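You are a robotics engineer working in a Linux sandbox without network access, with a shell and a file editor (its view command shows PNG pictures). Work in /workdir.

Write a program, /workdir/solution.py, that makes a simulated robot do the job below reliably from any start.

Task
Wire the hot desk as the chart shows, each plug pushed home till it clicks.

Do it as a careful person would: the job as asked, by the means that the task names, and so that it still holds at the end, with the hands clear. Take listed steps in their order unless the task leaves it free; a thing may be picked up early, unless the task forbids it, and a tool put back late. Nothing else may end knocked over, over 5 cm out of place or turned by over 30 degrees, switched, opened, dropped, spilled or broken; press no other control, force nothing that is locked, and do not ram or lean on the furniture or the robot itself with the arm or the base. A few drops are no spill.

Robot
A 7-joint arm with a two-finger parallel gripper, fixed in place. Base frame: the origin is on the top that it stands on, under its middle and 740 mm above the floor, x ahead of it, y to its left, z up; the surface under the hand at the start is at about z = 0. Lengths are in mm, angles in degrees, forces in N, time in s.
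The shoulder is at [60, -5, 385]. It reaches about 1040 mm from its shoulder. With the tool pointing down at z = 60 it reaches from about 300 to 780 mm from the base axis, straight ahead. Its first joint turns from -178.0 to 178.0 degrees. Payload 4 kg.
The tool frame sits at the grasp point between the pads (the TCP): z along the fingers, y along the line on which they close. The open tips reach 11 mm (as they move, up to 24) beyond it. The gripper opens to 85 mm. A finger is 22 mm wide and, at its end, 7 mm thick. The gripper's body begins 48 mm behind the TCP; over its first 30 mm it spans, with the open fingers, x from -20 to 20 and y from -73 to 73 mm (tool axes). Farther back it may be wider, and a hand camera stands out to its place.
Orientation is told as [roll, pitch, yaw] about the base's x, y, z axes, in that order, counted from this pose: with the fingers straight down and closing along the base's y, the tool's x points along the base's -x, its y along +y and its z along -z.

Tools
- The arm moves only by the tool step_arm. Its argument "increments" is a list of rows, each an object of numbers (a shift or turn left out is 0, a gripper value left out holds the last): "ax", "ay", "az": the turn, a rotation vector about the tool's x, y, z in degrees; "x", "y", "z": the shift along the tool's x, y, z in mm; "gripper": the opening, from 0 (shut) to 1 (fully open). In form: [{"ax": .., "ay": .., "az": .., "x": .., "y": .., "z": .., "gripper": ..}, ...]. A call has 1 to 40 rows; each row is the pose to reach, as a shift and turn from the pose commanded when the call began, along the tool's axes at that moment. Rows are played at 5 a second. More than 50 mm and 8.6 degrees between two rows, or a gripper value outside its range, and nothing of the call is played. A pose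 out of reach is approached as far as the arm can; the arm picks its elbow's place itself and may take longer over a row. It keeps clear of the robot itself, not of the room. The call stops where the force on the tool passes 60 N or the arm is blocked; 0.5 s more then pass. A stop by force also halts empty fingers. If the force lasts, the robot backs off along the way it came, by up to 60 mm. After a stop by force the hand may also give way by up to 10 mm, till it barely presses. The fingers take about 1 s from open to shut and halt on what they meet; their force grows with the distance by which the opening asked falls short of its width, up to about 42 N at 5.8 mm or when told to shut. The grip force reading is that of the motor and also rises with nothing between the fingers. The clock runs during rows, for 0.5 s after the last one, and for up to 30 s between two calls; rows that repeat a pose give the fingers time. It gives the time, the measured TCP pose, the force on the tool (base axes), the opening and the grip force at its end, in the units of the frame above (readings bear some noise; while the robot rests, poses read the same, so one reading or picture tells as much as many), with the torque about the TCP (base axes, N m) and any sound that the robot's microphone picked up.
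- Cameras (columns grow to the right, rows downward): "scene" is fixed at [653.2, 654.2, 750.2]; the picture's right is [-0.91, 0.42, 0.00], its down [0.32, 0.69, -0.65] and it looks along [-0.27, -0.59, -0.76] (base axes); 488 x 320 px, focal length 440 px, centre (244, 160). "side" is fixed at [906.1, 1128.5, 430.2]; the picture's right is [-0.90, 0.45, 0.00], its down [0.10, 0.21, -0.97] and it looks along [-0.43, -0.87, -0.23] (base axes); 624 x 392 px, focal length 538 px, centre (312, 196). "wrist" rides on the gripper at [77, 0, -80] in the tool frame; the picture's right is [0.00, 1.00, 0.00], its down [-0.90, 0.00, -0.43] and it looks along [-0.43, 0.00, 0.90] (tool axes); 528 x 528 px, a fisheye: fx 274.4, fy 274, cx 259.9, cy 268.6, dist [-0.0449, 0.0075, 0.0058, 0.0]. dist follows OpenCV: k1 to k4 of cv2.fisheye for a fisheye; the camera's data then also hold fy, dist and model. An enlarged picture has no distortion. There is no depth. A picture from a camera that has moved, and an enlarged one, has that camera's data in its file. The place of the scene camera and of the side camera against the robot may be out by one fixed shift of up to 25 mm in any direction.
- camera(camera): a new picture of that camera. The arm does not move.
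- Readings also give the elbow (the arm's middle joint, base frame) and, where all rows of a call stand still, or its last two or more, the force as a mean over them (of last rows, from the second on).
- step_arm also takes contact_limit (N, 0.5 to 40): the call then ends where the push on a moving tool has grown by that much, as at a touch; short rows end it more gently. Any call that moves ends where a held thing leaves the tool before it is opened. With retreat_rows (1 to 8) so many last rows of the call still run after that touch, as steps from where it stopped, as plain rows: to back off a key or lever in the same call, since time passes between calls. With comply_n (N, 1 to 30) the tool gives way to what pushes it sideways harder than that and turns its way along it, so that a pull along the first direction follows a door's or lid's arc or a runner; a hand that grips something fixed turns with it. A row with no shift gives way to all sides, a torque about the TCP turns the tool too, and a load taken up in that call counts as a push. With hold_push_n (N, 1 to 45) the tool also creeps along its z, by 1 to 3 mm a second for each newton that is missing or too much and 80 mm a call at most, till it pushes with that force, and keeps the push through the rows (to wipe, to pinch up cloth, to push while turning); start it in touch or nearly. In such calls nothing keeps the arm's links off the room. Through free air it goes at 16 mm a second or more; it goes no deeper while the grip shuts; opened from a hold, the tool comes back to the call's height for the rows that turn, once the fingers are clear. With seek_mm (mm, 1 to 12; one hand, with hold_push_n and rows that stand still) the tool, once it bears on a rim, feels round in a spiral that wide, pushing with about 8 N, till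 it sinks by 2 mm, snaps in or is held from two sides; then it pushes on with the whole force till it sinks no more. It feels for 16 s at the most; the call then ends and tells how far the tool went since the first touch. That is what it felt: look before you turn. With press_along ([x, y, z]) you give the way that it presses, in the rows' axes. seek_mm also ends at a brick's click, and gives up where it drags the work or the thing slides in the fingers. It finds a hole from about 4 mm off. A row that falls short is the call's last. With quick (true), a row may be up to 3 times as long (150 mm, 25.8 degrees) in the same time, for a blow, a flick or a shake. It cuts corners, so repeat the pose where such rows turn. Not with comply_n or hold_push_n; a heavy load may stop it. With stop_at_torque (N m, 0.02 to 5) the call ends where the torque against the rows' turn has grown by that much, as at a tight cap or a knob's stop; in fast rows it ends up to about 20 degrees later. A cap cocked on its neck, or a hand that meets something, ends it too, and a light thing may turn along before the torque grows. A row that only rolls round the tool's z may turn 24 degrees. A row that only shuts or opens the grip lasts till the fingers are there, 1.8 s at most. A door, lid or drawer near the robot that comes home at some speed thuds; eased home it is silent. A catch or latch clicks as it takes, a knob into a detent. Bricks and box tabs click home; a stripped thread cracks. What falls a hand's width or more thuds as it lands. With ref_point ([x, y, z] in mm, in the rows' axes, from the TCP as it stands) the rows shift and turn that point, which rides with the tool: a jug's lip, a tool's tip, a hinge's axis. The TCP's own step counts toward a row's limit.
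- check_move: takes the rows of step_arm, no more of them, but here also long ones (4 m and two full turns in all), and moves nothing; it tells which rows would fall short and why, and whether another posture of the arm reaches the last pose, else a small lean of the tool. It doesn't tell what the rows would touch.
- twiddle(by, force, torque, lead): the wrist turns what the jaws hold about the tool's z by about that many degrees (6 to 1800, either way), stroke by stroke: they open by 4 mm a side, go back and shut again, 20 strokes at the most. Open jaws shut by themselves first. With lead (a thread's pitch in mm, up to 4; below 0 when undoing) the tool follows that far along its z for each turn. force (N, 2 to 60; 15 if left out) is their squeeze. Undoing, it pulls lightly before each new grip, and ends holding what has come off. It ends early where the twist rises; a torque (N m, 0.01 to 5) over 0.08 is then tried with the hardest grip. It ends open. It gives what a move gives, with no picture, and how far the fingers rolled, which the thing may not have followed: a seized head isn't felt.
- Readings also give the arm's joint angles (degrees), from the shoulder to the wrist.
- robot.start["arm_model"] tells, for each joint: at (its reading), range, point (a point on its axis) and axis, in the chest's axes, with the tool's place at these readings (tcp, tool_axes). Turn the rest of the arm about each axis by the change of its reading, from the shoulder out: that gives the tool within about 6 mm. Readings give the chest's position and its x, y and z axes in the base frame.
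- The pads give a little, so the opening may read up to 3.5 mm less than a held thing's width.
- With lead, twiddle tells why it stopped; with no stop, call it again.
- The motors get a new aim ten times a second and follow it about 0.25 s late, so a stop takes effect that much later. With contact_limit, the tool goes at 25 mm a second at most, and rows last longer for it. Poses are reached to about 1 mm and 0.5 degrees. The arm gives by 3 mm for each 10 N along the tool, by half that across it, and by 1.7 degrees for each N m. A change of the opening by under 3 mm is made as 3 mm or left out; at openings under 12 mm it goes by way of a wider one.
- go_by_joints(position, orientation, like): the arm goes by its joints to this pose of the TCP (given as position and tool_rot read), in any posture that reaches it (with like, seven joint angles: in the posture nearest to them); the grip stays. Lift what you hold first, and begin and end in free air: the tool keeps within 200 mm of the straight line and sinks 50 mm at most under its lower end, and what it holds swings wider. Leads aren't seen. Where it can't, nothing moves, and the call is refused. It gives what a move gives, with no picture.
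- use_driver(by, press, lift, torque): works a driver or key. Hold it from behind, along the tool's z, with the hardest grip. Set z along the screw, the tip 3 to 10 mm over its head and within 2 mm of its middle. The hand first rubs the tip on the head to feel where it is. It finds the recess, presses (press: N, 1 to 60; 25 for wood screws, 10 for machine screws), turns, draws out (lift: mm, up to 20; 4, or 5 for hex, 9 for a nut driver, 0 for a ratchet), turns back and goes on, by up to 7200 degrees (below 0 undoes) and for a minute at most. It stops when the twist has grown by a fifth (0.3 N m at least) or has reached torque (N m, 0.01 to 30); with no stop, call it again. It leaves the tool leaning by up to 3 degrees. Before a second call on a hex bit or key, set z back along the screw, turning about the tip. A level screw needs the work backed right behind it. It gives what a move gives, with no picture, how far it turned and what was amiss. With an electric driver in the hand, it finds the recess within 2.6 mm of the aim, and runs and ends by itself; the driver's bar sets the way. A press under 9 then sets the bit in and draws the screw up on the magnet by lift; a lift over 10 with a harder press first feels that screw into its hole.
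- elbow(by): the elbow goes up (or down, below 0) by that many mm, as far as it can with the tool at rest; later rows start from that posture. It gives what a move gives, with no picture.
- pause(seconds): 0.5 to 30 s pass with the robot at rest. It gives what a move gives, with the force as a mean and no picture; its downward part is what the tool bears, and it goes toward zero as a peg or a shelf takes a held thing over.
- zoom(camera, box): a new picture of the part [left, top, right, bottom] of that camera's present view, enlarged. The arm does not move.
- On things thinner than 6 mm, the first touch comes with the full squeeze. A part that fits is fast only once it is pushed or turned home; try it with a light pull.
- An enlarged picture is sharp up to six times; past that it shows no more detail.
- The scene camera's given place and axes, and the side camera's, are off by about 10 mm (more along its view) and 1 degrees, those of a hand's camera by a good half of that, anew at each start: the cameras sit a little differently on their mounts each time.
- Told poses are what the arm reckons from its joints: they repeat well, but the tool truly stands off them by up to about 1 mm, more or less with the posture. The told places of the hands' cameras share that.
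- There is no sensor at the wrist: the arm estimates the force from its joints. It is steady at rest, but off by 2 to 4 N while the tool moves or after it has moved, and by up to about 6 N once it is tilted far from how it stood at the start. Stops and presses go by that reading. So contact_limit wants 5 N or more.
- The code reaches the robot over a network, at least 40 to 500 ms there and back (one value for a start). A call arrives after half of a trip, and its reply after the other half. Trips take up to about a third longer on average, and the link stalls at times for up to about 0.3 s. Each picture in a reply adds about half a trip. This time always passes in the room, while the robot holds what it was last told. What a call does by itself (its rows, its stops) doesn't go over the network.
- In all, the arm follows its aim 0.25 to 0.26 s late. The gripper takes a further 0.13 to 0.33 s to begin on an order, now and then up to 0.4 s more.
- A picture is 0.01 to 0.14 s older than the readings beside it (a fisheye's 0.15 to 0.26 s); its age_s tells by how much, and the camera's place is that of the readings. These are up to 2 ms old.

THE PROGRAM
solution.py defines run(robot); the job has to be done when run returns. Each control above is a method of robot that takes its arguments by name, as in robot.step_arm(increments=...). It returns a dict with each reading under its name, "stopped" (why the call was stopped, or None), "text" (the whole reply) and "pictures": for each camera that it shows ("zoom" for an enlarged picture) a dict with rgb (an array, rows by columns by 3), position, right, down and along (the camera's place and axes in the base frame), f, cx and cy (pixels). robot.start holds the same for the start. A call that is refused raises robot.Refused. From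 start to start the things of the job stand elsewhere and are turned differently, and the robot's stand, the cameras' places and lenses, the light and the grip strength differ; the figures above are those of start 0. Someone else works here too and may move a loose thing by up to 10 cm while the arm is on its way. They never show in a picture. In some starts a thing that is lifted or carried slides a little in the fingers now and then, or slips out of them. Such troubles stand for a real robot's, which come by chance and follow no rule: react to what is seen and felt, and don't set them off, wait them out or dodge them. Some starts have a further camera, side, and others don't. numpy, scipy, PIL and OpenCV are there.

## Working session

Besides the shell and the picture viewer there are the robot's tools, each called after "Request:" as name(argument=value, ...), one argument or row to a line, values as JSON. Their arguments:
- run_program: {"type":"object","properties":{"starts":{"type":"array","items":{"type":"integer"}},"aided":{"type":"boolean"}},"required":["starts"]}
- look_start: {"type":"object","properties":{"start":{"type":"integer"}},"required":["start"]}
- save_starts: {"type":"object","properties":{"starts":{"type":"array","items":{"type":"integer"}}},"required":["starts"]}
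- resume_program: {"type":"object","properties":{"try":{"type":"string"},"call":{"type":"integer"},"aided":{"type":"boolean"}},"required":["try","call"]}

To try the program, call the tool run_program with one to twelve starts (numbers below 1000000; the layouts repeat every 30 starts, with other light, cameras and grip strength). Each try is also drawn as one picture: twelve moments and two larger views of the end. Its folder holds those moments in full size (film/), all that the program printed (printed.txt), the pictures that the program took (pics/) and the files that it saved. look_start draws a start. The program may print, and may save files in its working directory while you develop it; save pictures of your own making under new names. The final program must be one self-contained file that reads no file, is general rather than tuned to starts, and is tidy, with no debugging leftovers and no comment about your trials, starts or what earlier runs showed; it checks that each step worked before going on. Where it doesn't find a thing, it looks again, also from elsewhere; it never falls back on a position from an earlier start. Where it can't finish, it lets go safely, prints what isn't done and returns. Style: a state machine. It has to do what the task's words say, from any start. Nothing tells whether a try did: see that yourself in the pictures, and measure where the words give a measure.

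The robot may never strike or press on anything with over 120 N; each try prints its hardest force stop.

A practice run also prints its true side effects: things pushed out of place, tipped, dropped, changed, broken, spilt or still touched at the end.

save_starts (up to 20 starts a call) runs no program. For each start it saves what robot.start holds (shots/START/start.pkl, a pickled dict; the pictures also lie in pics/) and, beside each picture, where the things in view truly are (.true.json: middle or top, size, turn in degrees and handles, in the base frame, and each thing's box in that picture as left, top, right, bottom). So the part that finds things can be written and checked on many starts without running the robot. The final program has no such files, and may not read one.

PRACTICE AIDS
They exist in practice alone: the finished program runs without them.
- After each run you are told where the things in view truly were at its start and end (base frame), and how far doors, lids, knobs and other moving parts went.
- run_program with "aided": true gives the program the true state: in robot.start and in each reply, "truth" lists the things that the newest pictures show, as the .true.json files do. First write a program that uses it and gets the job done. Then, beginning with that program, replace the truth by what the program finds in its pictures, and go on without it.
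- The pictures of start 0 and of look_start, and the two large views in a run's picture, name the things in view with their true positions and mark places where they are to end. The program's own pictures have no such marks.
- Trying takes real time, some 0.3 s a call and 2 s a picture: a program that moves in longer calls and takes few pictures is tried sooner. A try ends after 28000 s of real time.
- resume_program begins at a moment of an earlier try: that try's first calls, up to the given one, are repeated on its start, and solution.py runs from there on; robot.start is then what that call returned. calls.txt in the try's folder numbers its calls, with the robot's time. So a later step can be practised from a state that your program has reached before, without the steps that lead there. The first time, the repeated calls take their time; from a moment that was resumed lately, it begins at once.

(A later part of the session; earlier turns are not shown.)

```bash
cd /workdir && ls && wc -l src/* && cat src/a_geom.py src/b_arm.py
```

```text
__pycache__
an1.py
an2.py
an3.py
an4.py
an5.py
base.py
build.sh
cal0.pkl
ex1.py
ex2.py
ex3.py
ex4.py
ex5.py
ex6.py
ex7.py
ex8.py
exb.py
kin.py
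lg.sh
lib.py
mont.py
pics
res.sh
rows.pkl
runs
shots
show.py
solution.py
src
src_v20
start0
t1.py
t10.py
t11.py
t12.py
t13.py
t14.py
t15.py
t16.py
t2.py
t3.py
t4.py
t5.py
t6.py
t7.py
t8.py
t9.py
v
   191 src/a_geom.py
   442 src/b_arm.py
   132 src/c_sockets.py
   300 src/d_plugs.py
    48 src/dev_collect.py
    62 src/dev_log.py
     2 src/dev_x.py
   138 src/e_plan.py
   297 src/f_desk.py
   535 src/g_job.py
  2147 total
"""Wire the hot desk: find the sockets and the leads, then push every plug home.

Lengths are in mm and angles in degrees.  A pose is a 4 x 4 matrix in the base frame.
"""
from collections import namedtuple
from functools import lru_cache
from itertools import islice, product

import cv2
import numpy as np
from numpy.lib.stride_tricks import sliding_window_view
from scipy import ndimage
from scipy.optimize import least_squares
from scipy.spatial.transform import Rotation

# ------------------------------------------------------------------ the job

# Sizes are (length, width, thickness); the body's edges are rounded, the nose's tip chamfered.
Kind = namedtuple("Kind", "body nose rounding chamfer")
KINDS = {
    "modular": Kind((26.0, 15.0, 13.0), (13.0, 11.7, 8.0), 2.5, 1.5),
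    "usb": Kind((26.0, 16.0, 10.0), (9.0, 12.0, 4.5), 2.5, 1.0),
    "barrel": Kind((26.0, 12.0, 12.0), (10.0, 5.5, 5.5), 2.5, 2.5),
}
BOOT_LENGTH, BOOT_RADII = 10.0, (3.8, 2.6)

# The sockets stand in one row: kind, distance along the row, height over the desk.
Port = namedtuple("Port", "kind along height")
PORTS = {
    "light USB": Port("usb", 0, 24),
    "dock POWER": Port("barrel", 75, 32),
    "dock DATA": Port("modular", 120, 32),
    "dock USB": Port("usb", 165, 32),
    "panel POWER": Port("barrel", 250, 40),
    "panel DATA": Port("modular", 300, 40),
    "panel PHONE": Port("modular", 350, 40),
    "panel SPARE": Port("modular", 400, 40),
    "phone LINE": Port("modular", 502, 30),
}
HOLES = {"modular": (13.6, 9.6), "usb": (13.8, 6.3), "barrel": (7.2, 7.2)}
PLATE = (24.6, 22.6)

# The wiring chart.
CHART = {
    "blue": ("panel DATA", "dock DATA"),
    "white": ("dock USB", "light USB"),
    "yellow": ("panel PHONE", "phone LINE"),
    "black": ("panel POWER", "dock POWER"),
}


def kind_of(colour):
    return KINDS[PORTS[CHART[colour][0]].kind]


class Setback(Exception):
    """A step did not work."""


class NoWay(Setback):
    """The arm cannot get to where it was to go."""


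# ------------------------------------------------------------------ geometry

UP = np.array([0.0, 0.0, 1.0])
TOOL_DOWN = np.diag([-1.0, 1.0, -1.0])


def unit(v):
    v = np.asarray(v, float)
    return v / np.linalg.norm(v, axis=-1, keepdims=True)


def level(angle):
    """The horizontal direction at this bearing."""
    return np.array([np.cos(np.radians(angle)), np.sin(np.radians(angle)), 0.0])


def bearing(v):
    return np.degrees(np.arctan2(v[1], v[0]))


def wrap(angle):
    return (angle + 180.0) % 360.0 - 180.0


def turn(vector):
    return Rotation.from_rotvec(np.array(vector, float), degrees=True).as_matrix()


def turn_vector(matrix):
    return Rotation.from_matrix(matrix).as_rotvec(degrees=True)


def pose(place=(0, 0, 0), axes=None):
    T = np.eye(4)
    T[:3, 3] = place
    if axes is not None:
        T[:3, :3] = axes
    return T


def frame(place, x, z):
    """The pose with this x axis, and its z axis as near to z as can be."""
    x = unit(x)
    y = unit(np.cross(z, x))
    return pose(place, np.column_stack([x, y, np.cross(x, y)]))


def inverse(T):
    return pose(-T[:3, :3].T @ T[:3, 3], T[:3, :3].T)


def place_in(T, points):
    return np.asarray(points, float) @ T[:3, :3].T + T[:3, 3]


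def shifted(T, by):
    return pose(T[:3, 3] + by, T[:3, :3])


def gap(A, B):
    """Distance and angle between two poses."""
    cosine = (np.trace(A[:3, :3].T @ B[:3, :3]) - 1) / 2
    return np.linalg.norm(A[:3, 3] - B[:3, 3]), np.degrees(np.arccos(np.clip(cosine, -1, 1)))


def between(A, B, mm, degrees):
    """Evenly spaced poses from A (left out) to B."""
    distance, angle = gap(A, B)
    count = max(1, int(np.ceil(max(distance / mm, angle / degrees))))
    parts = np.arange(1, count + 1)[:, None] / count
    turns = turn(parts * turn_vector(A[:3, :3].T @ B[:3, :3]))
    places = A[:3, 3] + parts * (B[:3, 3] - A[:3, 3])
    return [pose(p, A[:3, :3] @ R) for p, R in zip(places, turns)]


def chain(keys):
    """Closely spaced poses through these."""
    return keys[:1] + [T for A, B in zip(keys, keys[1:]) for T in between(A, B, 30, 10)]


def pose_of(reply):
    axes = Rotation.from_euler("xyz", reply["tool_rot"], degrees=True).as_matrix()
    return pose(reply["position"], axes @ TOOL_DOWN)


class View:
    """A picture with the pose of its camera (x right, y down, z along)."""

    def __init__(self, picture, correction=None):
        self.rgb = picture["rgb"]
        axes = np.column_stack([picture["right"], picture["down"], picture["along"]])
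        self.told = pose(picture["position"], Rotation.from_matrix(axes).as_matrix())
        self.pose = self.told if correction is None else correction @ self.told
        self.focal = np.array([picture["f"], picture.get("fy", picture["f"])])
        self.centre = np.array([picture["cx"], picture["cy"]])
        self.fisheye = picture["dist"] if picture.get("model") == "fisheye" else None

    @property
    def eye(self):
        return self.pose[:3, 3]

    def pixels(self, points):
        p = (np.asarray(points, float) - self.eye) @ self.pose[:3, :3]
        if self.fisheye is None:
            scale = 1 / np.maximum(p[..., 2], 1e-3)
        else:
            radius = np.maximum(np.hypot(p[..., 0], p[..., 1]), 1e-9)
            t = np.arctan2(radius, p[..., 2])
            scale = t * np.polyval([*self.fisheye[::-1], 1.0], t * t) / radius
        return self.centre + self.focal * p[..., :2] * scale[..., None]

    def shows(self, points, border=2):
        uv = self.pixels(points)
        return np.all((uv > border) & (uv < np.array(self.rgb.shape[1::-1]) - border), axis=-1)

    def colours(self, points, image=None):
        """The picture's colours at a two-dimensional array of points."""
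        uv = (self.pixels(points) - 0.5).astype(np.float32)
        image = self.rgb.astype(np.float32) if image is None else image
        return cv2.remap(image, uv[..., 0], uv[..., 1], cv2.INTER_LINEAR,
                         borderMode=cv2.BORDER_REPLICATE)


def lattice(T, xs, ys):
    """Points in the x-y plane of a pose: rows follow ys, columns xs."""
    return T[:3, 3] + xs[None, :, None] * T[:3, 0] + ys[:, None, None] * T[:3, 1]


# ------------------------------------------------------------------ what must not be touched

FINGER_TIP = 24.0     # how far the nearly shut fingers reach beyond the TCP
FINGER_HALF = 11.0    # half of a finger's width
FULL_OPENING = 85.0
CORD_HEIGHT = 150.0   # the hand travels above the cords that trail over the desk
ARCH_HEIGHT = 260.0   # and above the arches that they make over the sockets


def tip_height(tools):
    return tools[..., 2, 3] + FINGER_TIP * tools[..., 2, 2]


def backed(tool, back, up):
    return shifted(tool, up * UP - back * tool[:3, 2])


def ways_out(tool, height):
    """Poses with the finger tips at a height that lie above or behind a pose of the tool."""
    rise = max(0.0, height - tip_height(tool))
    upright = pose(tool[:3, 3], tool[:3, :3] @ turn(40 * np.cross(UP, -tool[2, :3])))
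    backs = [backed(tool, share * rise, 0) for share in (0.4, 1.0, 0.0, 1.5)] + [upright]
    return [backed(T, 0, max(0.0, height - tip_height(T))) for T in backs]


def hand_balls(opening):
    """Balls (x, y, z, radius) in the tool frame that outline the hand."""
    pad = opening / 2
    finger = [(11, pad, 24), (11, pad + 7, 24), (11, pad + 7, 5), (7, pad + 14, 16),
              (7, pad + 14, 2), (11, pad + 14, -13), (13, pad + 22, -17), (13, pad + 30, -19),
              (20, 25, -48), (20, 42, -85), (14, 67, -68)]
    links = [(13, pad + 33, -25), (14, pad / 2 + 48, -45), (14, 67, -68)]
    finger += [p for a, b in zip(links, links[1:]) for p in np.linspace(a, b, 4)[:3]]
    balls = [(i * x, j * y, z, 0) for x, y, z in finger for i in (-1, 1) for j in (-1, 1)]
    camera = [(66, -90), (90, -77), (102, -102), (79, -116)]
    balls += [(x, y, z, 0) for x, z in camera for y in (-15, 15)]
    balls += [(-54, y, z, 0) for y in (-22, 0, 22) for z in (-78, -122)]
    balls += [(68, y, -148, 16) for y in (-33, 0, 33)]
    balls += [(0, 0, z, 40) for z in (-120, -150, -185)]
    balls += [(0, 0, z, 47) for z in (-225, -265, -310)]
    return np.array(balls, float)


class Room:
    """Boxes around the robot's stand, and later around what stands on the desk."""

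    def __init__(self):
        self.boxes, self.row = {}, None
        base = np.eye(4)
        self.add("stand", base, (-75, 133), (-126, 214), (67, 102))
        for angle in (0, 30, 60):
            self.add(f"stand's foot {angle}", pose(axes=turn([0, 0, angle])),
                     (-88, 88), (-88, 88), (0, 67))
        self.add("arm's column", base, (8, 112), (-55, 55), (100, 430))
        self.add("stand's pole", base, (-85, -10), (122, 198), (100, 1500))

    def add(self, name, T, *spans):
        spans = np.array(spans, float)
        self.boxes[name] = (T[:3, :3], place_in(T, spans.mean(axis=1)), np.ptp(spans, axis=1) / 2)
        self.axes, self.middles, self.halves = map(np.array, zip(*self.boxes.values()))

    def remove(self, name):
        self.boxes.pop(name, None)
        self.axes, self.middles, self.halves = map(np.array, zip(*self.boxes.values()))

    def furnish(self, row):
        """The row's frame has x along the sockets and y towards the back of the desk."""
        self.row = row
        self.add("light", row, (-24, 25), (-29, 66), (0, 25))
        self.add("light's dome", row, (-19, 19), (26, 64), (0, 70))
        self.add("dock", row, (53, 187), (-29, 54), (0, 33))
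        self.add("panel", row, (226, 430), (-28, 48), (0, 41))
        self.add("panel's lid", row, (226, 430), (42, 55), (0, 64))
        self.add("top of the lid", row, (226, 430), (48, 58), (0, 86))
        self.add("phone", row, (462, 590), (-29, 120), (0, 31))
        self.add("phone's keys", row, (470, 545), (30, 120), (0, 38))
        self.add("handset", row, (545, 595), (-28, 125), (0, 68))
        for step in range(4):
            self.add(f"chart {step}", row, (-60, 620), (80 + 22 * step, 380), (0, 73 * (step + 1)))
        self.add("low things beside", row, (-400, -108), (-240, 380), (0, 25))
        self.add("tall things beside", row, (-600, -130), (40, 380), (0, 300))
        self.add("back wall", row, (-1000, 1200), (340, 600), (0, 2000))
        self.add("side wall", row, (890, 1200), (-1000, 600), (0, 2000))

    def cord_heights(self, poses):
        """How high cords may reach under the hand at each of the poses."""
        if self.row is None:
            return np.full(len(poses), CORD_HEIGHT)
        x, y, _ = place_in(inverse(self.row), poses[:, :3, 3]).T
        return np.where((y > -60) & (x > -60) & (x < 570), ARCH_HEIGHT, CORD_HEIGHT)

    def distance(self, points):
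        """Signed distance from each point to the nearest box."""
        local = np.einsum("...bi,bij->...bj", points[..., None, :] - self.middles, self.axes)
        beyond = np.abs(local) - self.halves
        outside = np.linalg.norm(np.maximum(beyond, 0), axis=-1)
        return (outside + np.minimum(beyond.max(axis=-1), 0)).min(axis=-1)

    def blocks(self, target, eye):
        """Whether a box stands in the line of sight."""
        return self.distance(np.linspace(target + 30 * unit(eye - target), eye, 20)).min() < 0

    def hidden(self, eye, plane, xs, ys):
        """Which points of a lattice lie in or behind a box, as seen from the eye."""
        mask = np.zeros((len(ys), len(xs)), np.uint8)
        signs = np.array(list(product((-1, 1), repeat=3)))
        eye = place_in(inverse(plane), eye)
        for axes, middle, half in self.boxes.values():
            corners = place_in(inverse(plane), middle + (signs * half) @ axes.T)
            if corners[:, 2].max() > 0:
                heights = np.clip(corners[:, 2:], 0, 0.9 * eye[2])
                shadow = eye[:2] + (corners[:, :2] - eye[:2]) * eye[2] / (eye[2] - heights)
                shadow = (shadow - [xs[0], ys[0]]) / (xs[1] - xs[0])
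                cv2.fillConvexPoly(mask, cv2.convexHull(shadow.astype(np.int32)), 1)
        return mask > 0

    def hand_clearance(self, poses, opening, desk=True):
        """Least free space around the hand at each of the poses."""
        poses = np.asarray(poses)
        balls = hand_balls(opening)
        points = balls[:, :3] @ poses[..., :3, :3].swapaxes(-1, -2) + poses[..., None, :3, 3]
        free = self.distance(points)
        height = points[..., 2] + (0 if desk else 100 * (balls[:, 2] > 0))
        return (np.minimum(free, height) - balls[:, 3]).min(axis=-1)

    def arm_clearance(self, elbows, wrists):
        balls = np.stack([0.4 * SHOULDER + 0.6 * elbows, elbows, 0.67 * elbows + 0.33 * wrists,
                          0.33 * elbows + 0.67 * wrists], axis=-2)
        return (self.distance(balls) - [52, 68, 52, 48]).min(axis=-1)


# ------------------------------------------------------------------ postures of the arm

SHOULDER = np.array([60.0, 0.0, 385.0])
UPPER_ARM, FOREARM, HAND = 420.8, 314.4, 309.5
JOINT_LOW = np.array([-150.0, 3, -170, 18, -170, -110, -170])
JOINT_HIGH = np.array([150.0, 120, 170, 141, 170, 110, 170])
SWIVELS = np.radians(np.arange(-80.0, 81.0, 5.0))
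WRIST_TO_TOOL = np.diag([-1.0, -1.0, 1.0])


def about(axis, angles):
    """Rotation matrices about the y (1) or z (2) axis; the angles are in radians."""
    i, j = (axis + 1) % 3, (axis + 2) % 3
    M = np.zeros(np.shape(angles) + (3, 3))
    M[..., axis, axis] = 1
    M[..., i, i] = M[..., j, j] = np.cos(angles)
    M[..., j, i] = np.sin(angles)
    M[..., i, j] = -M[..., j, i]
    return M


def forward(joints):
    """Tool poses, elbows and wrists for rows of joint angles."""
    q = np.radians(joints).T
    M = about(2, q[0]) @ about(1, q[1])
    elbows = SHOULDER + UPPER_ARM * M[..., 2]
    M = M @ about(2, -q[2]) @ about(1, q[3])
    wrists = elbows + FOREARM * M[..., 2]
    M = M @ about(2, -q[4]) @ about(1, q[5]) @ about(2, -q[6]) @ WRIST_TO_TOOL
    poses = np.tile(np.eye(4), (len(joints), 1, 1))
    poses[:, :3, :3], poses[:, :3, 3] = M, wrists + HAND * M[..., 2]
    return poses, elbows, wrists


def postures(T, room):
    """Joint angles that reach a pose, with a cost for each; it is infinite if they won't do."""
    wrist = T[:3, 3] - HAND * T[:3, 2] - SHOULDER
    reach = np.linalg.norm(wrist)
    if not 200 < reach < UPPER_ARM + FOREARM:
        return np.zeros((2 * len(SWIVELS), 7)), np.full(2 * len(SWIVELS), np.inf)
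    line = wrist / reach
    above = unit(UP - line * line[2])
    foot = (UPPER_ARM ** 2 + reach ** 2 - FOREARM ** 2) / (2 * reach)
    out = np.outer(np.cos(SWIVELS), above) + np.outer(np.sin(SWIVELS), np.cross(above, line))
    elbows = foot * line + np.sqrt(UPPER_ARM ** 2 - foot ** 2) * out
    q1, q2 = np.arctan2(elbows[:, 1], elbows[:, 0]), np.arccos(elbows[:, 2] / UPPER_ARM)
    M = about(2, q1) @ about(1, q2)
    fore = np.einsum("nji,nj->ni", M, unit(wrist - elbows))
    q3, q4 = -np.arctan2(fore[:, 1], fore[:, 0]), np.arccos(fore[:, 2])
    W = (M @ about(2, -q3) @ about(1, q4)).transpose(0, 2, 1) @ T[:3, :3] @ WRIST_TO_TOOL
    q5, q7 = -np.arctan2(W[:, 1, 2], W[:, 0, 2]), -np.arctan2(W[:, 2, 1], -W[:, 2, 0])
    q6 = np.arccos(np.clip(W[:, 2, 2], -1, 1))
    q = np.degrees(np.column_stack([q1, q2, q3, q4, q5, q6, q7]))
    q = np.vstack([q, wrap(q * [1, 1, 1, 1, 1, -1, 1] + [0, 0, 0, 0, 180, 0, 180])])
    margin = np.minimum(q - JOINT_LOW, JOINT_HIGH - q)
    free = np.tile(room.arm_clearance(elbows + SHOULDER, wrist + SHOULDER), 2)
    cost = (np.clip(1 - margin / [15, 15, 15, 8, 20, 12, 20], 0, 1) ** 2).sum(axis=1)
    cost += np.clip(1 - free / 100, 0, 1) ** 2 + 0.3 * np.tile(SWIVELS, 2) ** 2
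    cost[(margin.min(axis=1) < 0) | (free < 20)] = np.inf
    return q, cost


def joint_path(poses, room, start=None):
    """The cheapest continuous run of postures through the poses: (cost, joints)."""
    limit = np.array([22, 14, 22, 16, 45, 18, 45])
    q, total = postures(poses[0], room)
    if start is not None:
        change = np.abs(q - start) / limit
        total = np.where(change.max(axis=1) < 1, total + (change ** 2).sum(axis=1), np.inf)
    stages, parents = [q], []
    for T in poses[1:]:
        if not np.isfinite(total).any():
            break
        q, cost = postures(T, room)
        change = np.abs(q[:, None] - stages[-1][None]) / limit
        steps = np.where(change.max(axis=2) < 1, (change ** 2).sum(axis=2), np.inf) + total
        parents.append(steps.argmin(axis=1))
        total = steps.min(axis=1) + cost
        stages.append(q)
    index = total.argmin()
    if not np.isfinite(total[index]):
        return np.inf, None
    cost, joints = total[index], [stages[-1][index]]
    for q, parent in zip(stages[-2::-1], parents[::-1]):
        index = parent[index]
        joints.append(q[index])
    return cost, np.array(joints[::-1])


def joint_line(a, b, step=6.0):
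    return np.linspace(a, b, 2 + int(np.abs(b - a).max() / step))


# ------------------------------------------------------------------ the arm

class Arm:
    """Moves the arm, takes the hand camera's pictures and keeps the latest readings."""

    def __init__(self, robot):
        self.robot = robot
        self.room = Room()
        self.sounds = []
        self.trail = []                # the postures that the arm has gone through
        self.note(robot.start)
        self.wide = View(robot.start["pictures"]["wrist"])
        self.mount = inverse(self.pose) @ self.wide.told
        self.mount_error = np.eye(4)   # of the camera's told pose, in the tool's frame
        self.drift = np.zeros(3)       # of the camera's told place, in the base frame

    def note(self, reply):
        self.pose = pose_of(reply)
        self.joints = np.array(reply["joint angles"], float)
        self.opening = reply["gripper_width"]
        self.force = np.array(reply.get("mean force", reply["force"]), float)
        self.stopped = reply["stopped"]
        if reply.get("heard"):
            self.sounds.append(str(reply["heard"]))
        return reply

    def heard(self, sound, since):
        return any(sound in entry for entry in self.sounds[since:])

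    def play(self, poses, opening=None, **options):
        """One call of step_arm through these poses, reckoned from the measured pose."""
        rows = []
        for T in poses:
            step = inverse(self.pose) @ T
            values = [*step[:3, 3], *turn_vector(step[:3, :3])]
            rows.append(dict(zip(("x", "y", "z", "ax", "ay", "az"), map(float, values))))
            if opening is not None:
                rows[-1]["gripper"] = float(opening / FULL_OPENING)
        return self.note(self.robot.step_arm(increments=rows, **options))

    def move(self, T, mm=20.0, **options):
        """Go straight to a pose near by.  Tells whether the hand got there."""
        poses = between(self.pose, T, mm, 6.0)
        for first in range(0, len(poses), 38):
            part = poses[first:first + 38]
            self.play(part + part[-1:], **options)
            if self.stopped:
                return False
        distance, angle = gap(self.pose, T)
        return distance < 4 and angle < 2.5

    def settle(self, T):
        """Take out the small error that a move leaves."""
        for _ in range(3):
            distance, angle = gap(self.pose, T)
            if distance < 0.4 and angle < 0.3:
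                return
            if not self.move(T):
                raise Setback("the hand does not reach its pose")

    def fingers(self, opening):
        self.play([self.pose] * 5, opening)

    def go(self, joints):
        """One straight move of the joints."""
        T = forward(joints[None])[0][0]
        angles = Rotation.from_matrix(T[:3, :3] @ TOOL_DOWN).as_euler("xyz", degrees=True)
        try:
            self.note(self.robot.go_by_joints(position=T[:3, 3].tolist(),
                                              orientation=angles.tolist(), like=joints.tolist()))
        except self.robot.Refused:
            self.move(T, contact_limit=25)
        if self.stopped or gap(self.pose, T)[0] > 12:
            raise Setback(f"the arm was held up on its way ({self.stopped})")

    def follow(self, joints):
        """Go through a run of postures, in as few straight joint moves as keep to it."""
        joints = np.vstack([self.joints, joints])
        here = 0
        while here < len(joints) - 1:
            there = here + 1
            while there + 1 < len(joints) and self.keeps_to(joints[here:there + 2]):
                there += 1
            self.go(joints[there])
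            self.trail.append(joints[there])
            here = there

    def is_low(self):
        return tip_height(self.pose) < CORD_HEIGHT - 15

    def retreat(self):
        """Go back the way that the arm came, until the fingers are above the cords."""
        while self.trail and self.is_low():
            self.go(self.trail.pop())

    @staticmethod
    def keeps_to(joints):
        if np.abs(joints[-1] - joints[0]).max() > 70:
            return False
        way = np.r_[0, np.cumsum(np.linalg.norm(np.diff(joints, axis=0), axis=1))]
        straight = joints[0] + np.outer(way / max(way[-1], 1e-6), joints[-1] - joints[0])
        planned, taken = forward(joints)[0], forward(straight)[0]
        probes = np.array([[0, 0, FINGER_TIP, 1], [90, 0, -90, 1], [0, 0, -HAND, 1]]).T
        sag = min(taken[0, 2, 3], taken[-1, 2, 3]) - taken[:, 2, 3].min()
        return np.linalg.norm((planned - taken) @ probes, axis=1).max() < 14 and sag < 35

    def is_free(self, joints, over_cords):
        """Whether the hand can cross the desk through these postures."""
        poses, elbows, wrists = forward(joints)
        free = self.room.hand_clearance(poses, 40.0)
        tips = tip_height(poses)
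        ends = np.minimum(np.arange(len(joints)), np.arange(len(joints))[::-1])
        least = self.room.cord_heights(poses) if over_cords else min(*tips[[0, -1]], CORD_HEIGHT)
        return (np.all(free > np.minimum(min(free[0], free[-1]) - 2 + 4 * ends, 30))
                and np.all(tips > least - 15)
                and self.room.arm_clearance(elbows, wrists).min() > 15)

    def raised(self, joints, height):
        """Postures that lift the finger tips from a posture to a height, or None."""
        T = forward(joints[None])[0][0]
        if tip_height(T) > height - 5:
            return joints[None]
        for out in ways_out(T, height):
            poses = chain([T, out])
            free = self.room.hand_clearance(poses, 30.0)
            path = joint_path(poses, self.room, joints)[1]
            if path is not None and free.min() > min(free[0] - 2, 15):
                return path
        return None

    def route(self, goal, over_cords):
        """Postures that take the hand to a posture, or None."""
        heights = (CORD_HEIGHT, ARCH_HEIGHT, 330, 420) if over_cords else (230, CORD_HEIGHT, 80, 0)
        for height in heights:
            out, back = self.raised(self.joints, height), self.raised(goal, height)
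            if out is None or back is None:
                continue
            for bend in (0, 15, 35):
                middle = (out[-1] + back[-1]) / 2 - [0, bend, 0, bend / 2, 0, 0, 0]
                middle = np.clip(middle, JOINT_LOW, JOINT_HIGH)
                across = np.vstack([joint_line(out[-1], middle), joint_line(middle, back[-1])])
                if self.is_free(across, over_cords):
                    return np.vstack([out, across, back[::-1], goal])
        return None

    def travel(self, goals):
        """Take the hand to the first of these postures that it can get to."""
        for over_cords, goal in product((True, False), goals):
            joints = self.route(goal, over_cords)
            if joints is not None:
                return self.follow(joints)
        if not (len(goals) and self.trail and self.is_low()):
            raise NoWay("no free way for the arm")
        self.retreat()
        return self.travel(goals)

    def visit(self, choices, near=None):
        """Take the hand to one of many poses, in a posture close to the joint angles near.

        The poses come in lists, the best list first.
        """
        near = self.joints if near is None else near
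        options = []
        for rank, poses in enumerate(choices):
            for T in poses if len(options) <= 12 else ():
                q, cost = postures(T, self.room)
                if np.isfinite(cost).any() and self.room.hand_clearance(T, 40.0) > 25:
                    cost = cost + np.linalg.norm(q - near, axis=1) / 120 + 0.7 * rank
                    options += [(cost[i], q[i]) for i in np.argsort(cost)[:2] if cost[i] < np.inf]
        self.travel([q for _, q in sorted(options, key=lambda option: option[0])[:10]])

    def hover(self, place, near=None):
        """Take the fingers to a place high over the desk, pointing whichever way suits."""
        ways = [-UP] + [unit(k * level(a) - UP) for k in (0.8, 3) for a in range(0, 360, 60)]
        self.visit([[frame(place, np.cross(level(a), way), way)
                     for way in ways for a in range(0, 360, 45)]], near)

    def aim(self, target, outwards, distance, above_axis, headings=range(0, 360, 20), near=None):
        """Put the camera at a distance from a target, which shows so many degrees over its axis.

        The outward directions come in order of preference.  Headings are the allowed bearings
        of the picture's top.
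        """
        to_tool = pose(axes=turn([-above_axis, 0, 0])) @ inverse(self.mount)
        self.visit([[frame(target + distance * out, np.cross(level(top), out), -out) @ to_tool
                     for top in headings if not self.room.blocks(target, target + distance * out)]
                    for out in unit(outwards)], near)
        self.rest()

    def try_aim(self, *look):
        """Aim the camera if there is a way to; tells whether there was."""
        try:
            self.aim(*look)
        except NoWay:
            return False
        return True

    def rest(self):
        self.note(self.robot.pause(seconds=0.6))

    def correction(self):
        """Takes the camera's told pose to its true one, with the hand where it is now."""
        return self.pose @ self.mount_error @ inverse(shifted(self.pose, self.drift))

    def zoom(self, target, radius):
        """An enlarged picture of what lies within a radius of a target."""
        self.wide.pose = self.pose @ self.mount_error @ self.mount
        size = np.array(self.wide.rgb.shape[1::-1])
        angle = np.arctan2(radius, np.linalg.norm(target - self.wide.eye))
        half = np.clip(self.wide.focal[0] * angle, size[0] / 12, size[0] / 3)
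        middle = np.clip(self.wide.pixels(target), half + 1, size - half - 1)
        reply = self.robot.zoom(camera="wrist", box=[*map(float, middle - half),
                                                     *map(float, middle + half)])
        view = View(reply["pictures"]["zoom"], self.correction())
        view.hand = self.pose
        return view
```

```bash
cd /workdir && cat src/c_sockets.py src/d_plugs.py
```

```text
# ------------------------------------------------------------------ finding the sockets

def clear_of_hand(view, points):
    """Which points show in the part of the hand camera's field that the fingers leave free."""
    ray = unit((points - view.eye) @ view.hand[:3, :3])
    return view.shows(points) & (ray[..., 0] > -0.52 * np.hypot(ray[..., 0], ray[..., 2]))


def plate_likeness(rgb):
    """How much each pixel of a 2 mm plan view looks like a dark hole in a bright plate."""
    grey = np.log(rgb.min(axis=2) + 12)

    def ring(radius):
        angles = np.arange(12) * np.pi / 6
        return np.sort([ndimage.shift(grey, (radius * np.sin(a), radius * np.cos(a)), order=1,
                                      mode="nearest") for a in angles], axis=0)

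    plate, device = ring(4.5), ring(9.0)
    return np.clip(np.minimum(plate[1] - grey, plate.mean(axis=0) - device[7]), 0, 0.3)


def find_row(views):
    """The likeliest frame of the row of sockets in overview pictures, and its score (0 to 1)."""
    xs, ys = np.arange(100.0, 1050, 2), np.arange(-450.0, 750, 2)
    points = lattice(pose((0, 0, 35)), xs, ys)
    likeness = np.max([plate_likeness(view.colours(points)) * clear_of_hand(view, points)
                       for view in views], axis=0)
    likeness = cv2.GaussianBlur(ndimage.grey_dilation(likeness, size=3), (0, 0), 1.0)
    peaks = np.argwhere((likeness == ndimage.maximum_filter(likeness, 5)) & (likeness > 0.05))
    along = np.array([port.along for port in PORTS.values()]) / 2
    angles = np.radians(np.arange(0, 360, 0.5))[:, None]
    best = (0.0, None)
    for (y, x), anchor in product(peaks, along[[2, 5]]):
        X, Y = x + np.cos(angles) * (along - anchor), y + np.sin(angles) * (along - anchor)
        scores = ndimage.map_coordinates(likeness, [Y, X], order=1)[:, 1:].mean(axis=1) / 0.3
        i = scores.argmax()
        if scores[i] > best[0]:
            origin = (xs[0] + 2 * X[i, 0], ys[0] + 2 * Y[i, 0], 0)
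            best = (scores[i], frame(origin, level(np.degrees(angles[i, 0])), UP))
    return best


def socket_pattern(name, per_mm):
    """What a socket looks like from above: a dark hole in a bright plate."""
    kind = PORTS[name].kind
    half = np.array(PLATE) / 2 + 2
    x, y = np.meshgrid(*[np.arange(-round(h * per_mm), round(h * per_mm) + 1) / per_mm
                         for h in half])

    def inside(size):
        return np.minimum(size[0] / 2 - np.abs(x), size[1] / 2 - np.abs(y))

    hole = HOLES[kind][0] / 2 - np.hypot(x, y) if kind == "barrel" else inside(HOLES[kind])
    device = {"light": 0.92, "panel": 0.55}.get(name.split()[0], 0.15)
    shade = device + (1 - device) * np.clip(0.5 + inside(PLATE) / 0.5, 0, 1)
    return (shade - 0.9 * np.clip(0.5 + hole / 0.9, 0, 1)).astype(np.float32)


def find_socket(view, name, near, search):
    """Where a socket's middle shows in the plane of the pose near, or None."""
    per_mm = 4
    pattern = socket_pattern(name, per_mm)
    reach = int(search * per_mm)
    xs, ys = [np.arange(-(n // 2) - reach, n // 2 + reach + 1) / per_mm for n in pattern.shape[::-1]]
    points = lattice(near, xs, ys)
    grey = view.colours(points).mean(axis=2)
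    match = cv2.matchTemplate(grey, pattern, cv2.TM_CCOEFF_NORMED)
    y, x = np.unravel_index(match.argmax(), match.shape)
    patch = points[y:y + pattern.shape[0]:6, x:x + pattern.shape[1]:6]
    on_border = not (0 < x < 2 * reach and 0 < y < 2 * reach)
    if match[y, x] < 0.85 or on_border or not clear_of_hand(view, patch).all():
        return None
    fine = [0.5 * (a - c) / (a - 2 * b + c)
            for a, b, c in (match[y, x - 1:x + 2], match[y - 1:y + 2, x])]
    return place_in(near, [(x + fine[0] - reach) / per_mm, (y + fine[1] - reach) / per_mm, 0])


def camera_drift(hands, eyes):
    """The fixed shift by which the camera's told places stand off the hand's readings."""
    terms = np.vstack([np.hstack([T[:3, :3], np.eye(3)]) for T in hands])
    small = np.diag([0, 0, 0, 1, 1, 1]) * len(hands) / 100
    return np.linalg.solve(terms.T @ terms + small, terms.T @ (eyes - hands[:, :3, 3]).ravel())[3:]


def adjust(sightings, row):
    """Fit the camera's drift and mount and the row's frame to sightings of the sockets.

    A sighting is (socket's name, number of the look, hand's pose, camera's told place, told
    direction).  At each look the hand may stand a little off its readings.
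    Also returns by how much the rays miss the sockets.
    """
    names, looks, hands, eyes, rays = (np.array(column) for column in zip(*sightings))
    looks = np.unique(looks, return_inverse=True)[1]
    axes = hands[:, :3, :3]
    drift = camera_drift(hands, eyes)
    eyes = np.einsum("nji,nj->ni", axes, eyes - drift - hands[:, :3, 3])
    rays = np.einsum("nji,nj->ni", axes, rays)
    sockets = [(PORTS[name].along, 0, PORTS[name].height) for name in names]
    spread = np.r_[5, 5, 5, 0.4, 0.4, 0.4, 100, 100, 0.4, 10,
                   np.tile([0.5, 0.5, 0.5, 0.03, 0.03, 0.03], looks.max() + 1)]

    def unpack(x):
        R = turn(x[3:6])
        error = pose(x[:3] + eyes.mean(axis=0) - R @ eyes.mean(axis=0), R)
        return error, row @ pose(x[6:9], turn([0, 0, x[9]]))

    def misses(x):
        error, fitted = unpack(x)
        off = x[10:].reshape(-1, 6)[looks]
        seen = np.einsum("nji,nj->ni", turn(off[:, 3:]) @ axes,
                         place_in(fitted, sockets) - hands[:, :3, 3] - off[:, :3])
        return np.cross(seen - place_in(error, eyes), rays @ error[:3, :3].T)

    def residuals(x):
        return np.r_[np.arcsinh(misses(x).ravel() / 0.3) * 2, x / spread]

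    x = least_squares(residuals, np.zeros(len(spread))).x
    return (drift, *unpack(x), np.linalg.norm(misses(x), axis=1))


def sight_sockets(view, row, look, search):
    """The sightings of all the sockets that show in a picture."""
    sightings = []
    for name, port in PORTS.items():
        near = row @ pose((port.along, 0, port.height))
        place = find_socket(view, name, near, search) if view.shows(near[:3, 3]) else None
        if place is not None:
            ray = view.told[:3, :3] @ view.pose[:3, :3].T @ unit(place - view.eye)
            sightings.append((name, look, view.hand, view.told[:3, 3], ray))
    return sightings


# ------------------------------------------------------------------ finding the plugs
# A plug's frame sits in the middle of its body: x towards the tip, y across, z through it.

# The mix of red, green and blue that rises most from the surroundings to each colour.
CONTRAST = {"blue": (-1.0, 0.0, 1.0), "yellow": (1.0, 0.0, -1.2),
            "white": (0.33, 0.34, 0.33), "black": (-0.33, -0.34, -0.33)}
HEADINGS = np.arange(0, 360, 7.5)
SPAN = np.arange(-55.0, 55.1, 0.5)
BODY, NOSE, BOOT = range(3)


def likeness_maps(rgb, per_mm, valid):
    """For each colour of lead, how much each pixel of a plan view of the desk is like it."""
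    shade = np.log(cv2.GaussianBlur(rgb, (0, 0), 0.5 * per_mm) + 5)
    shade = shade - np.median(shade[valid], axis=0)
    tint = shade[..., 0] - shade[..., 2]
    plain = valid & (np.abs(tint) < 0.25)
    grey = shade.mean(axis=2)
    step = max(1, round(3 * per_mm))
    ground = ndimage.median_filter(np.where(plain, grey, 0)[::step, ::step], 15, mode="reflect")
    grey = grey - cv2.resize(ground, grey.shape[::-1], interpolation=cv2.INTER_LINEAR)

    def ramp(value, low, high):
        return (np.clip((value - low) / (high - low), 0, 1) * valid).astype(np.float32)

    colourless = 1 - ramp(np.abs(tint), 0.25, 0.5)
    return {"blue": ramp(-tint, 0.3, 0.8), "yellow": ramp(tint, 0.4, 1.0),
            "white": ramp(grey, 0.06, 0.24) * colourless,
            "black": ramp(-grey, 0.4, 0.8) * colourless}


@lru_cache(maxsize=None)
def plug_filters(kind):
    """For each heading, two filters (1 mm pixels): for a plug's body and for what is round it."""
    x, y = np.meshgrid(np.arange(-32, 33), np.arange(-32, 33))
    c, s = np.cos(np.radians(HEADINGS))[:, None], np.sin(np.radians(HEADINGS))[:, None]
    along, across = c * x.ravel() + s * y.ravel(), np.abs(c * y.ravel() - s * x.ravel())
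    end, side = kind.body[0] / 2, kind.body[1] / 2

    def zone(back, front, inner, outer):
        depth = np.min([along - back, front - along, across - inner, outer - across], axis=0)
        weights = np.clip(0.5 + depth, 0, 1)
        return (weights / weights.sum(axis=1, keepdims=True)).astype(np.float32).T

    boot, ahead = zone(-end - 15, -end - 1, -1, 2), zone(end + 3, end + 15, -1, side)
    flanks = zone(-end, end, side + 2, side + 5) + zone(-end - 14, -end - 3, 6, side + 3)
    return zone(-end + 1, end - 1, -1, side - 0.7), 0.3 * (boot - flanks - ahead)


def spot_plugs(likeness, kind):
    """Plug-shaped patches in a 1 mm likeness map: (score, column, row, heading), best first."""
    solid = (cv2.blur(likeness, (9, 9)) > 0.6) & (cv2.blur(likeness, (45, 45)) < 0.5)
    spots = 2 * np.argwhere(solid[::2, ::2])[:4000]
    patches = sliding_window_view(np.pad(likeness, 32), (65, 65))[tuple(spots.T)]
    body, around = (patches.reshape(len(spots), 65 * 65) @ bank for bank in plug_filters(kind))
    scores = 0.7 * body + around
    found = []
    for i in np.argsort(-scores.max(axis=1)):
        (y, x), k = spots[i], scores[i].argmax()
        if scores[i, k] > 0.6 and all(np.hypot(x - X, y - Y) > 18 for _, X, Y, _ in found):
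            found.append((scores[i, k], x, y, HEADINGS[k]))
    return found


def clutter_round(maps, colour, column, row, heading):
    """How much of the room that the fingers need round a plug is taken by other leads."""
    width = kind_of(colour).body[1]
    spots = lattice(pose((column, row, 0), turn([0, 0, heading])),
                    np.arange(-14.0, 15), np.arange(-width / 2 - 12, width / 2 + 13))
    others = np.max([likeness for name, likeness in maps.items() if name != colour], axis=0)
    return ndimage.map_coordinates(others, [spots[..., 1], spots[..., 0]], order=1).mean()


def free_widths(maps, kind):
    """The free width left and right of a plug: up to any cord, and up to any thick thing.

    The maps cover SPAN by SPAN, in the plug's frame.  Black close beside it is its shadow.
    """
    step = SPAN[1] - SPAN[0]
    side = kind.body[1] / 2
    maps = {**maps, "black": maps["black"] * (np.abs(SPAN) > side + 5)[:, None]}

    def opened(mm):
        disc = cv2.getStructuringElement(cv2.MORPH_ELLIPSE, (int(mm / step) | 1,) * 2)
        return np.max([cv2.morphologyEx(m, cv2.MORPH_OPEN, disc) for m in maps.values()], axis=0) > 0.6

    def widths(taken, back, front):
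        beside = taken[:, (SPAN > back) & (SPAN < front)].any(axis=1)
        return [(sign * SPAN[beside & (sign * SPAN > side + 2)] - side).min(initial=20.0)
                for sign in (1, -1)]

    return widths(opened(2.5), -11, 4), widths(opened(8), -18, 9)


@lru_cache(maxsize=None)
def plug_parts(kind):
    """The body, the nose and the boot, each as balls (middles, radius) whose hull it is."""
    (length, width, thickness), r = kind.body, kind.rounding
    end = length / 2

    def block(xs, y, z):
        return np.array(list(product(xs, (-y, y), (-z, z))))

    def ring(x, radius):
        return [(x, *radius * level(angle)[:2]) for angle in range(0, 360, 15)]

    body = block((r - end, end - r), width / 2 - r, thickness / 2 - r), r
    tip, y, z = end + kind.nose[0], kind.nose[1] / 2, kind.nose[2] / 2
    if y == z:
        nose = np.array(ring(end, y) + ring(tip - kind.chamfer, y))
    else:
        inset = kind.chamfer / 2
        nose = np.vstack([block((end, tip - kind.chamfer), y, z), block((tip,), y - inset, z - inset)])
    boot = np.array(ring(-end, BOOT_RADII[0]) + ring(-end - BOOT_LENGTH, BOOT_RADII[1]))
    return body, (nose, 0.0), (boot, 0.0)


def outline(view, T, kind):
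    """Short stretches of a plug's outline: their middles, normals, radii and parts."""
    parts = plug_parts(kind)
    scale = view.focal[0] / np.linalg.norm(T[:3, 3] - view.eye)
    pixels = [view.pixels(place_in(T, points)).astype(np.float32) for points, _ in parts]
    hulls = [cv2.convexHull(uv, returnPoints=False)[:, 0] for uv in pixels]
    end = kind.body[0] / 2
    from_front = place_in(inverse(T), view.eye)[0] > end
    covers = {BODY: (NOSE, BOOT) if from_front else (BOOT,), NOSE: (BODY,), BOOT: (BODY,)}
    stretches = []

    def add(part, point, normal):
        radius = parts[part][1]
        spot = tuple(map(float, view.pixels(place_in(T, point)) + radius * scale * normal))
        if all(cv2.pointPolygonTest(pixels[k][hulls[k]], spot, True) < -(parts[k][1] + 0.9) * scale
               for k in covers[part]):
            stretches.append((*point, *normal, radius, part))

    for part, ((points, _), uv, hull) in enumerate(zip(parts, pixels, hulls)):
        sides = uv[np.roll(hull, -1)] - uv[hull]
        normals = unit(sides)[:, ::-1] * [1, -1]
        for k, (a, b) in enumerate(zip(points[hull], points[np.roll(hull, -1)])):
            count = int(np.linalg.norm(sides[k]) / scale / 2.6)
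            for t in (np.arange(count) + 0.5) / max(count, 1):
                if part == NOSE and from_front and a[0] == b[0] == end:
                    stretches.append((*a + t * (b - a), *-normals[k], 0.0, BODY))
                elif part != BOOT or a[0] != b[0]:
                    add(part, a + t * (b - a), normals[k])
            if part == BODY and normals[k] @ normals[k - 1] < 0.85:
                for t in (0.1, 0.5, 0.9):
                    add(part, a, unit(t * normals[k] + (1 - t) * normals[k - 1]))
    stretches = np.array(stretches)
    return stretches[:, :3], stretches[:, 3:5], stretches[:, 5], stretches[:, 6].astype(int)


def outline_pixels(view, T, points, normals, radii):
    """Where stretches of the outline show, and the picture's scale there in pixels per mm."""
    points = place_in(T, points)
    scale = view.focal[0] / ((points - view.eye) @ view.pose[:3, 2])
    return view.pixels(points) + (radii * scale)[:, None] * normals, scale


def find_edges(view, contrast, middles, normals, scale, parts, reach):
    """The likeliest edge across each stretch: how far out it lies (mm), and how strong it is.

    With no contrast given, the plug may be lighter or darker than what is behind it.
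    """
    step = 0.1
    out = np.arange(-reach - 0.8, reach + 0.85, step)
    aside = np.linspace(-0.8, 0.8, 7)
    tangents = normals[:, ::-1] * [1, -1]
    offsets = (out[None, :, None, None] * normals[:, None, None]
               + aside[None, None, :, None] * tangents[:, None, None])
    uv = (middles[:, None, None] + scale[:, None, None, None] * offsets - 0.5).astype(np.float32)
    uv = uv.reshape(len(middles), -1, 2)
    rgb = cv2.remap(view.rgb.astype(np.float32), uv[..., 0], uv[..., 1], cv2.INTER_LINEAR,
                    borderMode=cv2.BORDER_REPLICATE)
    rgb = rgb.reshape(len(middles), len(out), len(aside), 3).mean(axis=2)
    slope = -ndimage.gaussian_filter1d(rgb, 2.0, axis=1, order=1) / step
    either = np.abs(slope.mean(axis=2))
    slope = either if contrast is None else np.where(parts[:, None] == NOSE, either, slope @ contrast)
    peak = (slope >= np.roll(slope, 1, axis=1)) & (slope > np.roll(slope, -1, axis=1))
    merit = slope * (peak & (np.abs(out) <= reach)) * np.exp(-0.7 * (out / reach) ** 2)
    index = np.clip(merit.argmax(axis=1), 1, len(out) - 2)
    a, b, c = (slope[np.arange(len(index)), index + k] for k in (-1, 0, 1))
    fine = np.clip(0.5 * (a - c) / np.minimum(a - 2 * b + c, -1e-6), -1, 1)
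    strength = np.where(merit.max(axis=1) > 0, b, 0) / (rgb.mean(axis=(1, 2)) + 10)
    return out[index] + step * fine, np.clip((strength - 0.06) / 0.2, 0, 1)


def resting(T, kind):
    """A plug's pose, let down until it touches the desk."""
    lowest = min(place_in(T, points)[:, 2].min() - radius for points, radius in plug_parts(kind))
    return shifted(T, -lowest * UP)


def fit_plug(views, colour, guess, spread, reach=3.0, mouth=None, on_desk=False):
    """Fit a plug's outline to the edges in pictures: its pose, and the share that fits.

    The spread tells how far the guess may be out, along and about the plug's axes.  The
    pictures may be out by a percent in scale, and all but the last by a small shift.
    A plug in a socket turns about the socket's mouth, and what lies under that is hidden.
    """
    kind = kind_of(colour)
    floor = -np.inf if mouth is None else mouth[2]
    pivot = pose((0 if mouth is None else place_in(inverse(guess), mouth)[0], 0, 0))
    prior = np.diag(1 / np.square([*spread, 1.0, *[0.3] * (2 * len(views) - 2)]))
    x = np.zeros(len(prior))
    contrast = None if guess[2, 3] > 20 and colour in ("white", "black") else CONTRAST[colour]

    def moved(x):
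        T = guess @ pivot @ pose(x[:3], turn(x[3:6])) @ inverse(pivot)
        return resting(T, kind) if on_desk else T

    def shown(x, T, k, stretches):
        points, normals, radii = stretches
        middles, scale = outline_pixels(views[k], T, points * (1 + x[6] / 100), normals, radii)
        return middles + scale[:, None] * np.r_[x, 0, 0][7 + 2 * k:9 + 2 * k], scale

    def misses(x):
        T, result = moved(x), []
        for k, (stretches, found, _) in enumerate(edges):
            middles, scale = shown(x, T, k, stretches)
            result.append(((found - middles) * stretches[1]).sum(axis=1) / scale)
        return np.concatenate(result)

    for width in (reach, reach, reach / 2, 1.0, 0.7, 0.5):
        T, edges = moved(x), []
        for k, view in enumerate(views):
            stretches = outline(view, T, kind)
            above = place_in(T, stretches[0])[:, 2] > floor
            points, normals, radii, parts = (values[above] for values in stretches)
            middles, scale = shown(x, T, k, (points, normals, radii))
            out, weight = find_edges(view, contrast, middles, normals, scale, parts, width)
            weight = weight * view.shows(place_in(T, points), 8) * np.where(parts == BOOT, 0.5, 1)
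            edges.append(((points, normals, radii), middles + (out * scale)[:, None] * normals, weight))
        weights, blur = np.concatenate([edge[-1] for edge in edges]), width / 5
        for _ in range(4):
            miss = misses(x)
            slopes = np.array([(misses(x + d) - miss) / 0.05 for d in 0.05 * np.eye(len(x))]).T
            trust = weights / (1 + (miss / blur) ** 2) / blur ** 2
            x = x - np.linalg.solve(slopes.T * trust @ slopes + prior,
                                    slopes.T * trust @ miss + prior @ x)
    return moved(x), float(np.mean((np.abs(misses(x)) < 0.3) & (weights > 0.15)))


def best_fit(fits, tolerance):
    """The first of the fits that is about as good as the best."""
    best = max(share for _, share in fits)
    return next(fit for fit in fits if fit[1] >= best - tolerance)


def fit_lying(views, colour, guess):
    """Fit a plug on or near the desk; it may be rolled, and its cord may tilt it or lift it."""
    kind, spread = kind_of(colour), (3, 3, 4, 15, 10, 5)
    guesses = [resting(guess @ pose((along, 0, 0), turn([roll, 0, 0])), kind)
               for roll in (0, 30, -30, 60, -60, 90) for along in (0, -7)]
    guesses += [shifted(guess @ pose(axes=turn([0, 25, 0])), up * UP) for up in (6, 14)]
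    T, share = best_fit([fit_plug(views, colour, T, spread, 4.0) for T in guesses], 0.03)
    over_desk = T[2, 3] - resting(T, kind)[2, 3]
    rests = fit_plug(views, colour, T, spread, 3.0, on_desk=True)
    return rests if over_desk < 2 else best_fit([rests, (T, share)], 0.03)


def fit_standing(views, colour, guess, mouth, leans):
    """Fit a plug in a socket; it may have risen, and may lean by about one of these angles."""
    upright = frame(mouth, -UP, guess[:3, 2])
    height = np.linalg.norm(guess[:3, 3] - mouth)
    tilts = {(0, *tilt) for lean in leans for tilt in ((lean, 0), (0, lean))}
    guesses = [upright @ pose(axes=turn(tilt)) @ pose((-height - up, 0, 0))
               for tilt in sorted(tilts, key=np.linalg.norm) for up in (0, 3, 6)]
    spread = (3, 0.6, 0.4, 30 if PORTS[CHART[colour][0]].kind == "barrel" else 4, 3, 3)
    return best_fit([fit_plug(views, colour, T, spread, 2.5, mouth) for T in guesses], 0.06)


def held_rolls(kind, hold, opening):
    """How a held plug may have rolled to keep the fingers so far apart: (angle, its spread)."""
    width, thickness = kind.body[1:]
    corner = bearing((width, thickness))
    slack = np.degrees(np.arccos(min(1, opening / np.hypot(width, thickness))))
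    states = [(angle, 0.5) for angle, size in ((0, width), (90, thickness))
              if abs(opening - size) < 0.9]
    states += [(angle, 6) for angle in (corner - slack, corner + slack) if 5 < angle < 85]
    rolls = {(wrap(bearing(hold[1, 1:3]) - sign * angle - half).round(3), spread)
             for angle, spread in states for sign in (1, -1) for half in (0, 180)}
    rolls = sorted(rolls, key=lambda roll: abs(roll[0]))
    return [roll for roll in rolls if abs(roll[0]) < min(abs(rolls[0][0]) + 65, 100)]


def fit_held(view, colour, hold, opening):
    """How far a held plug has slid along and rolled about its axis, and the share that fits."""
    expected = view.hand @ hold
    fits = []
    for roll, spread in held_rolls(kind_of(colour), hold, opening) or [(0, 0.5)]:
        for slid in sorted(range(-18, 19, 3), key=abs):
            guess = expected @ pose((slid, 0, 0), turn([roll, 0, 0]))
            T, share = fit_plug([view], colour, guess, (3, 0.4, 0.4, spread, 1, 1), 2.0)
            change = inverse(expected) @ T
            fits.append(((change[0, 3], bearing(change[1:3, 1])), share))
    (slid, roll), share = best_fit(fits, 0.08)
    return slid, roll, share
```

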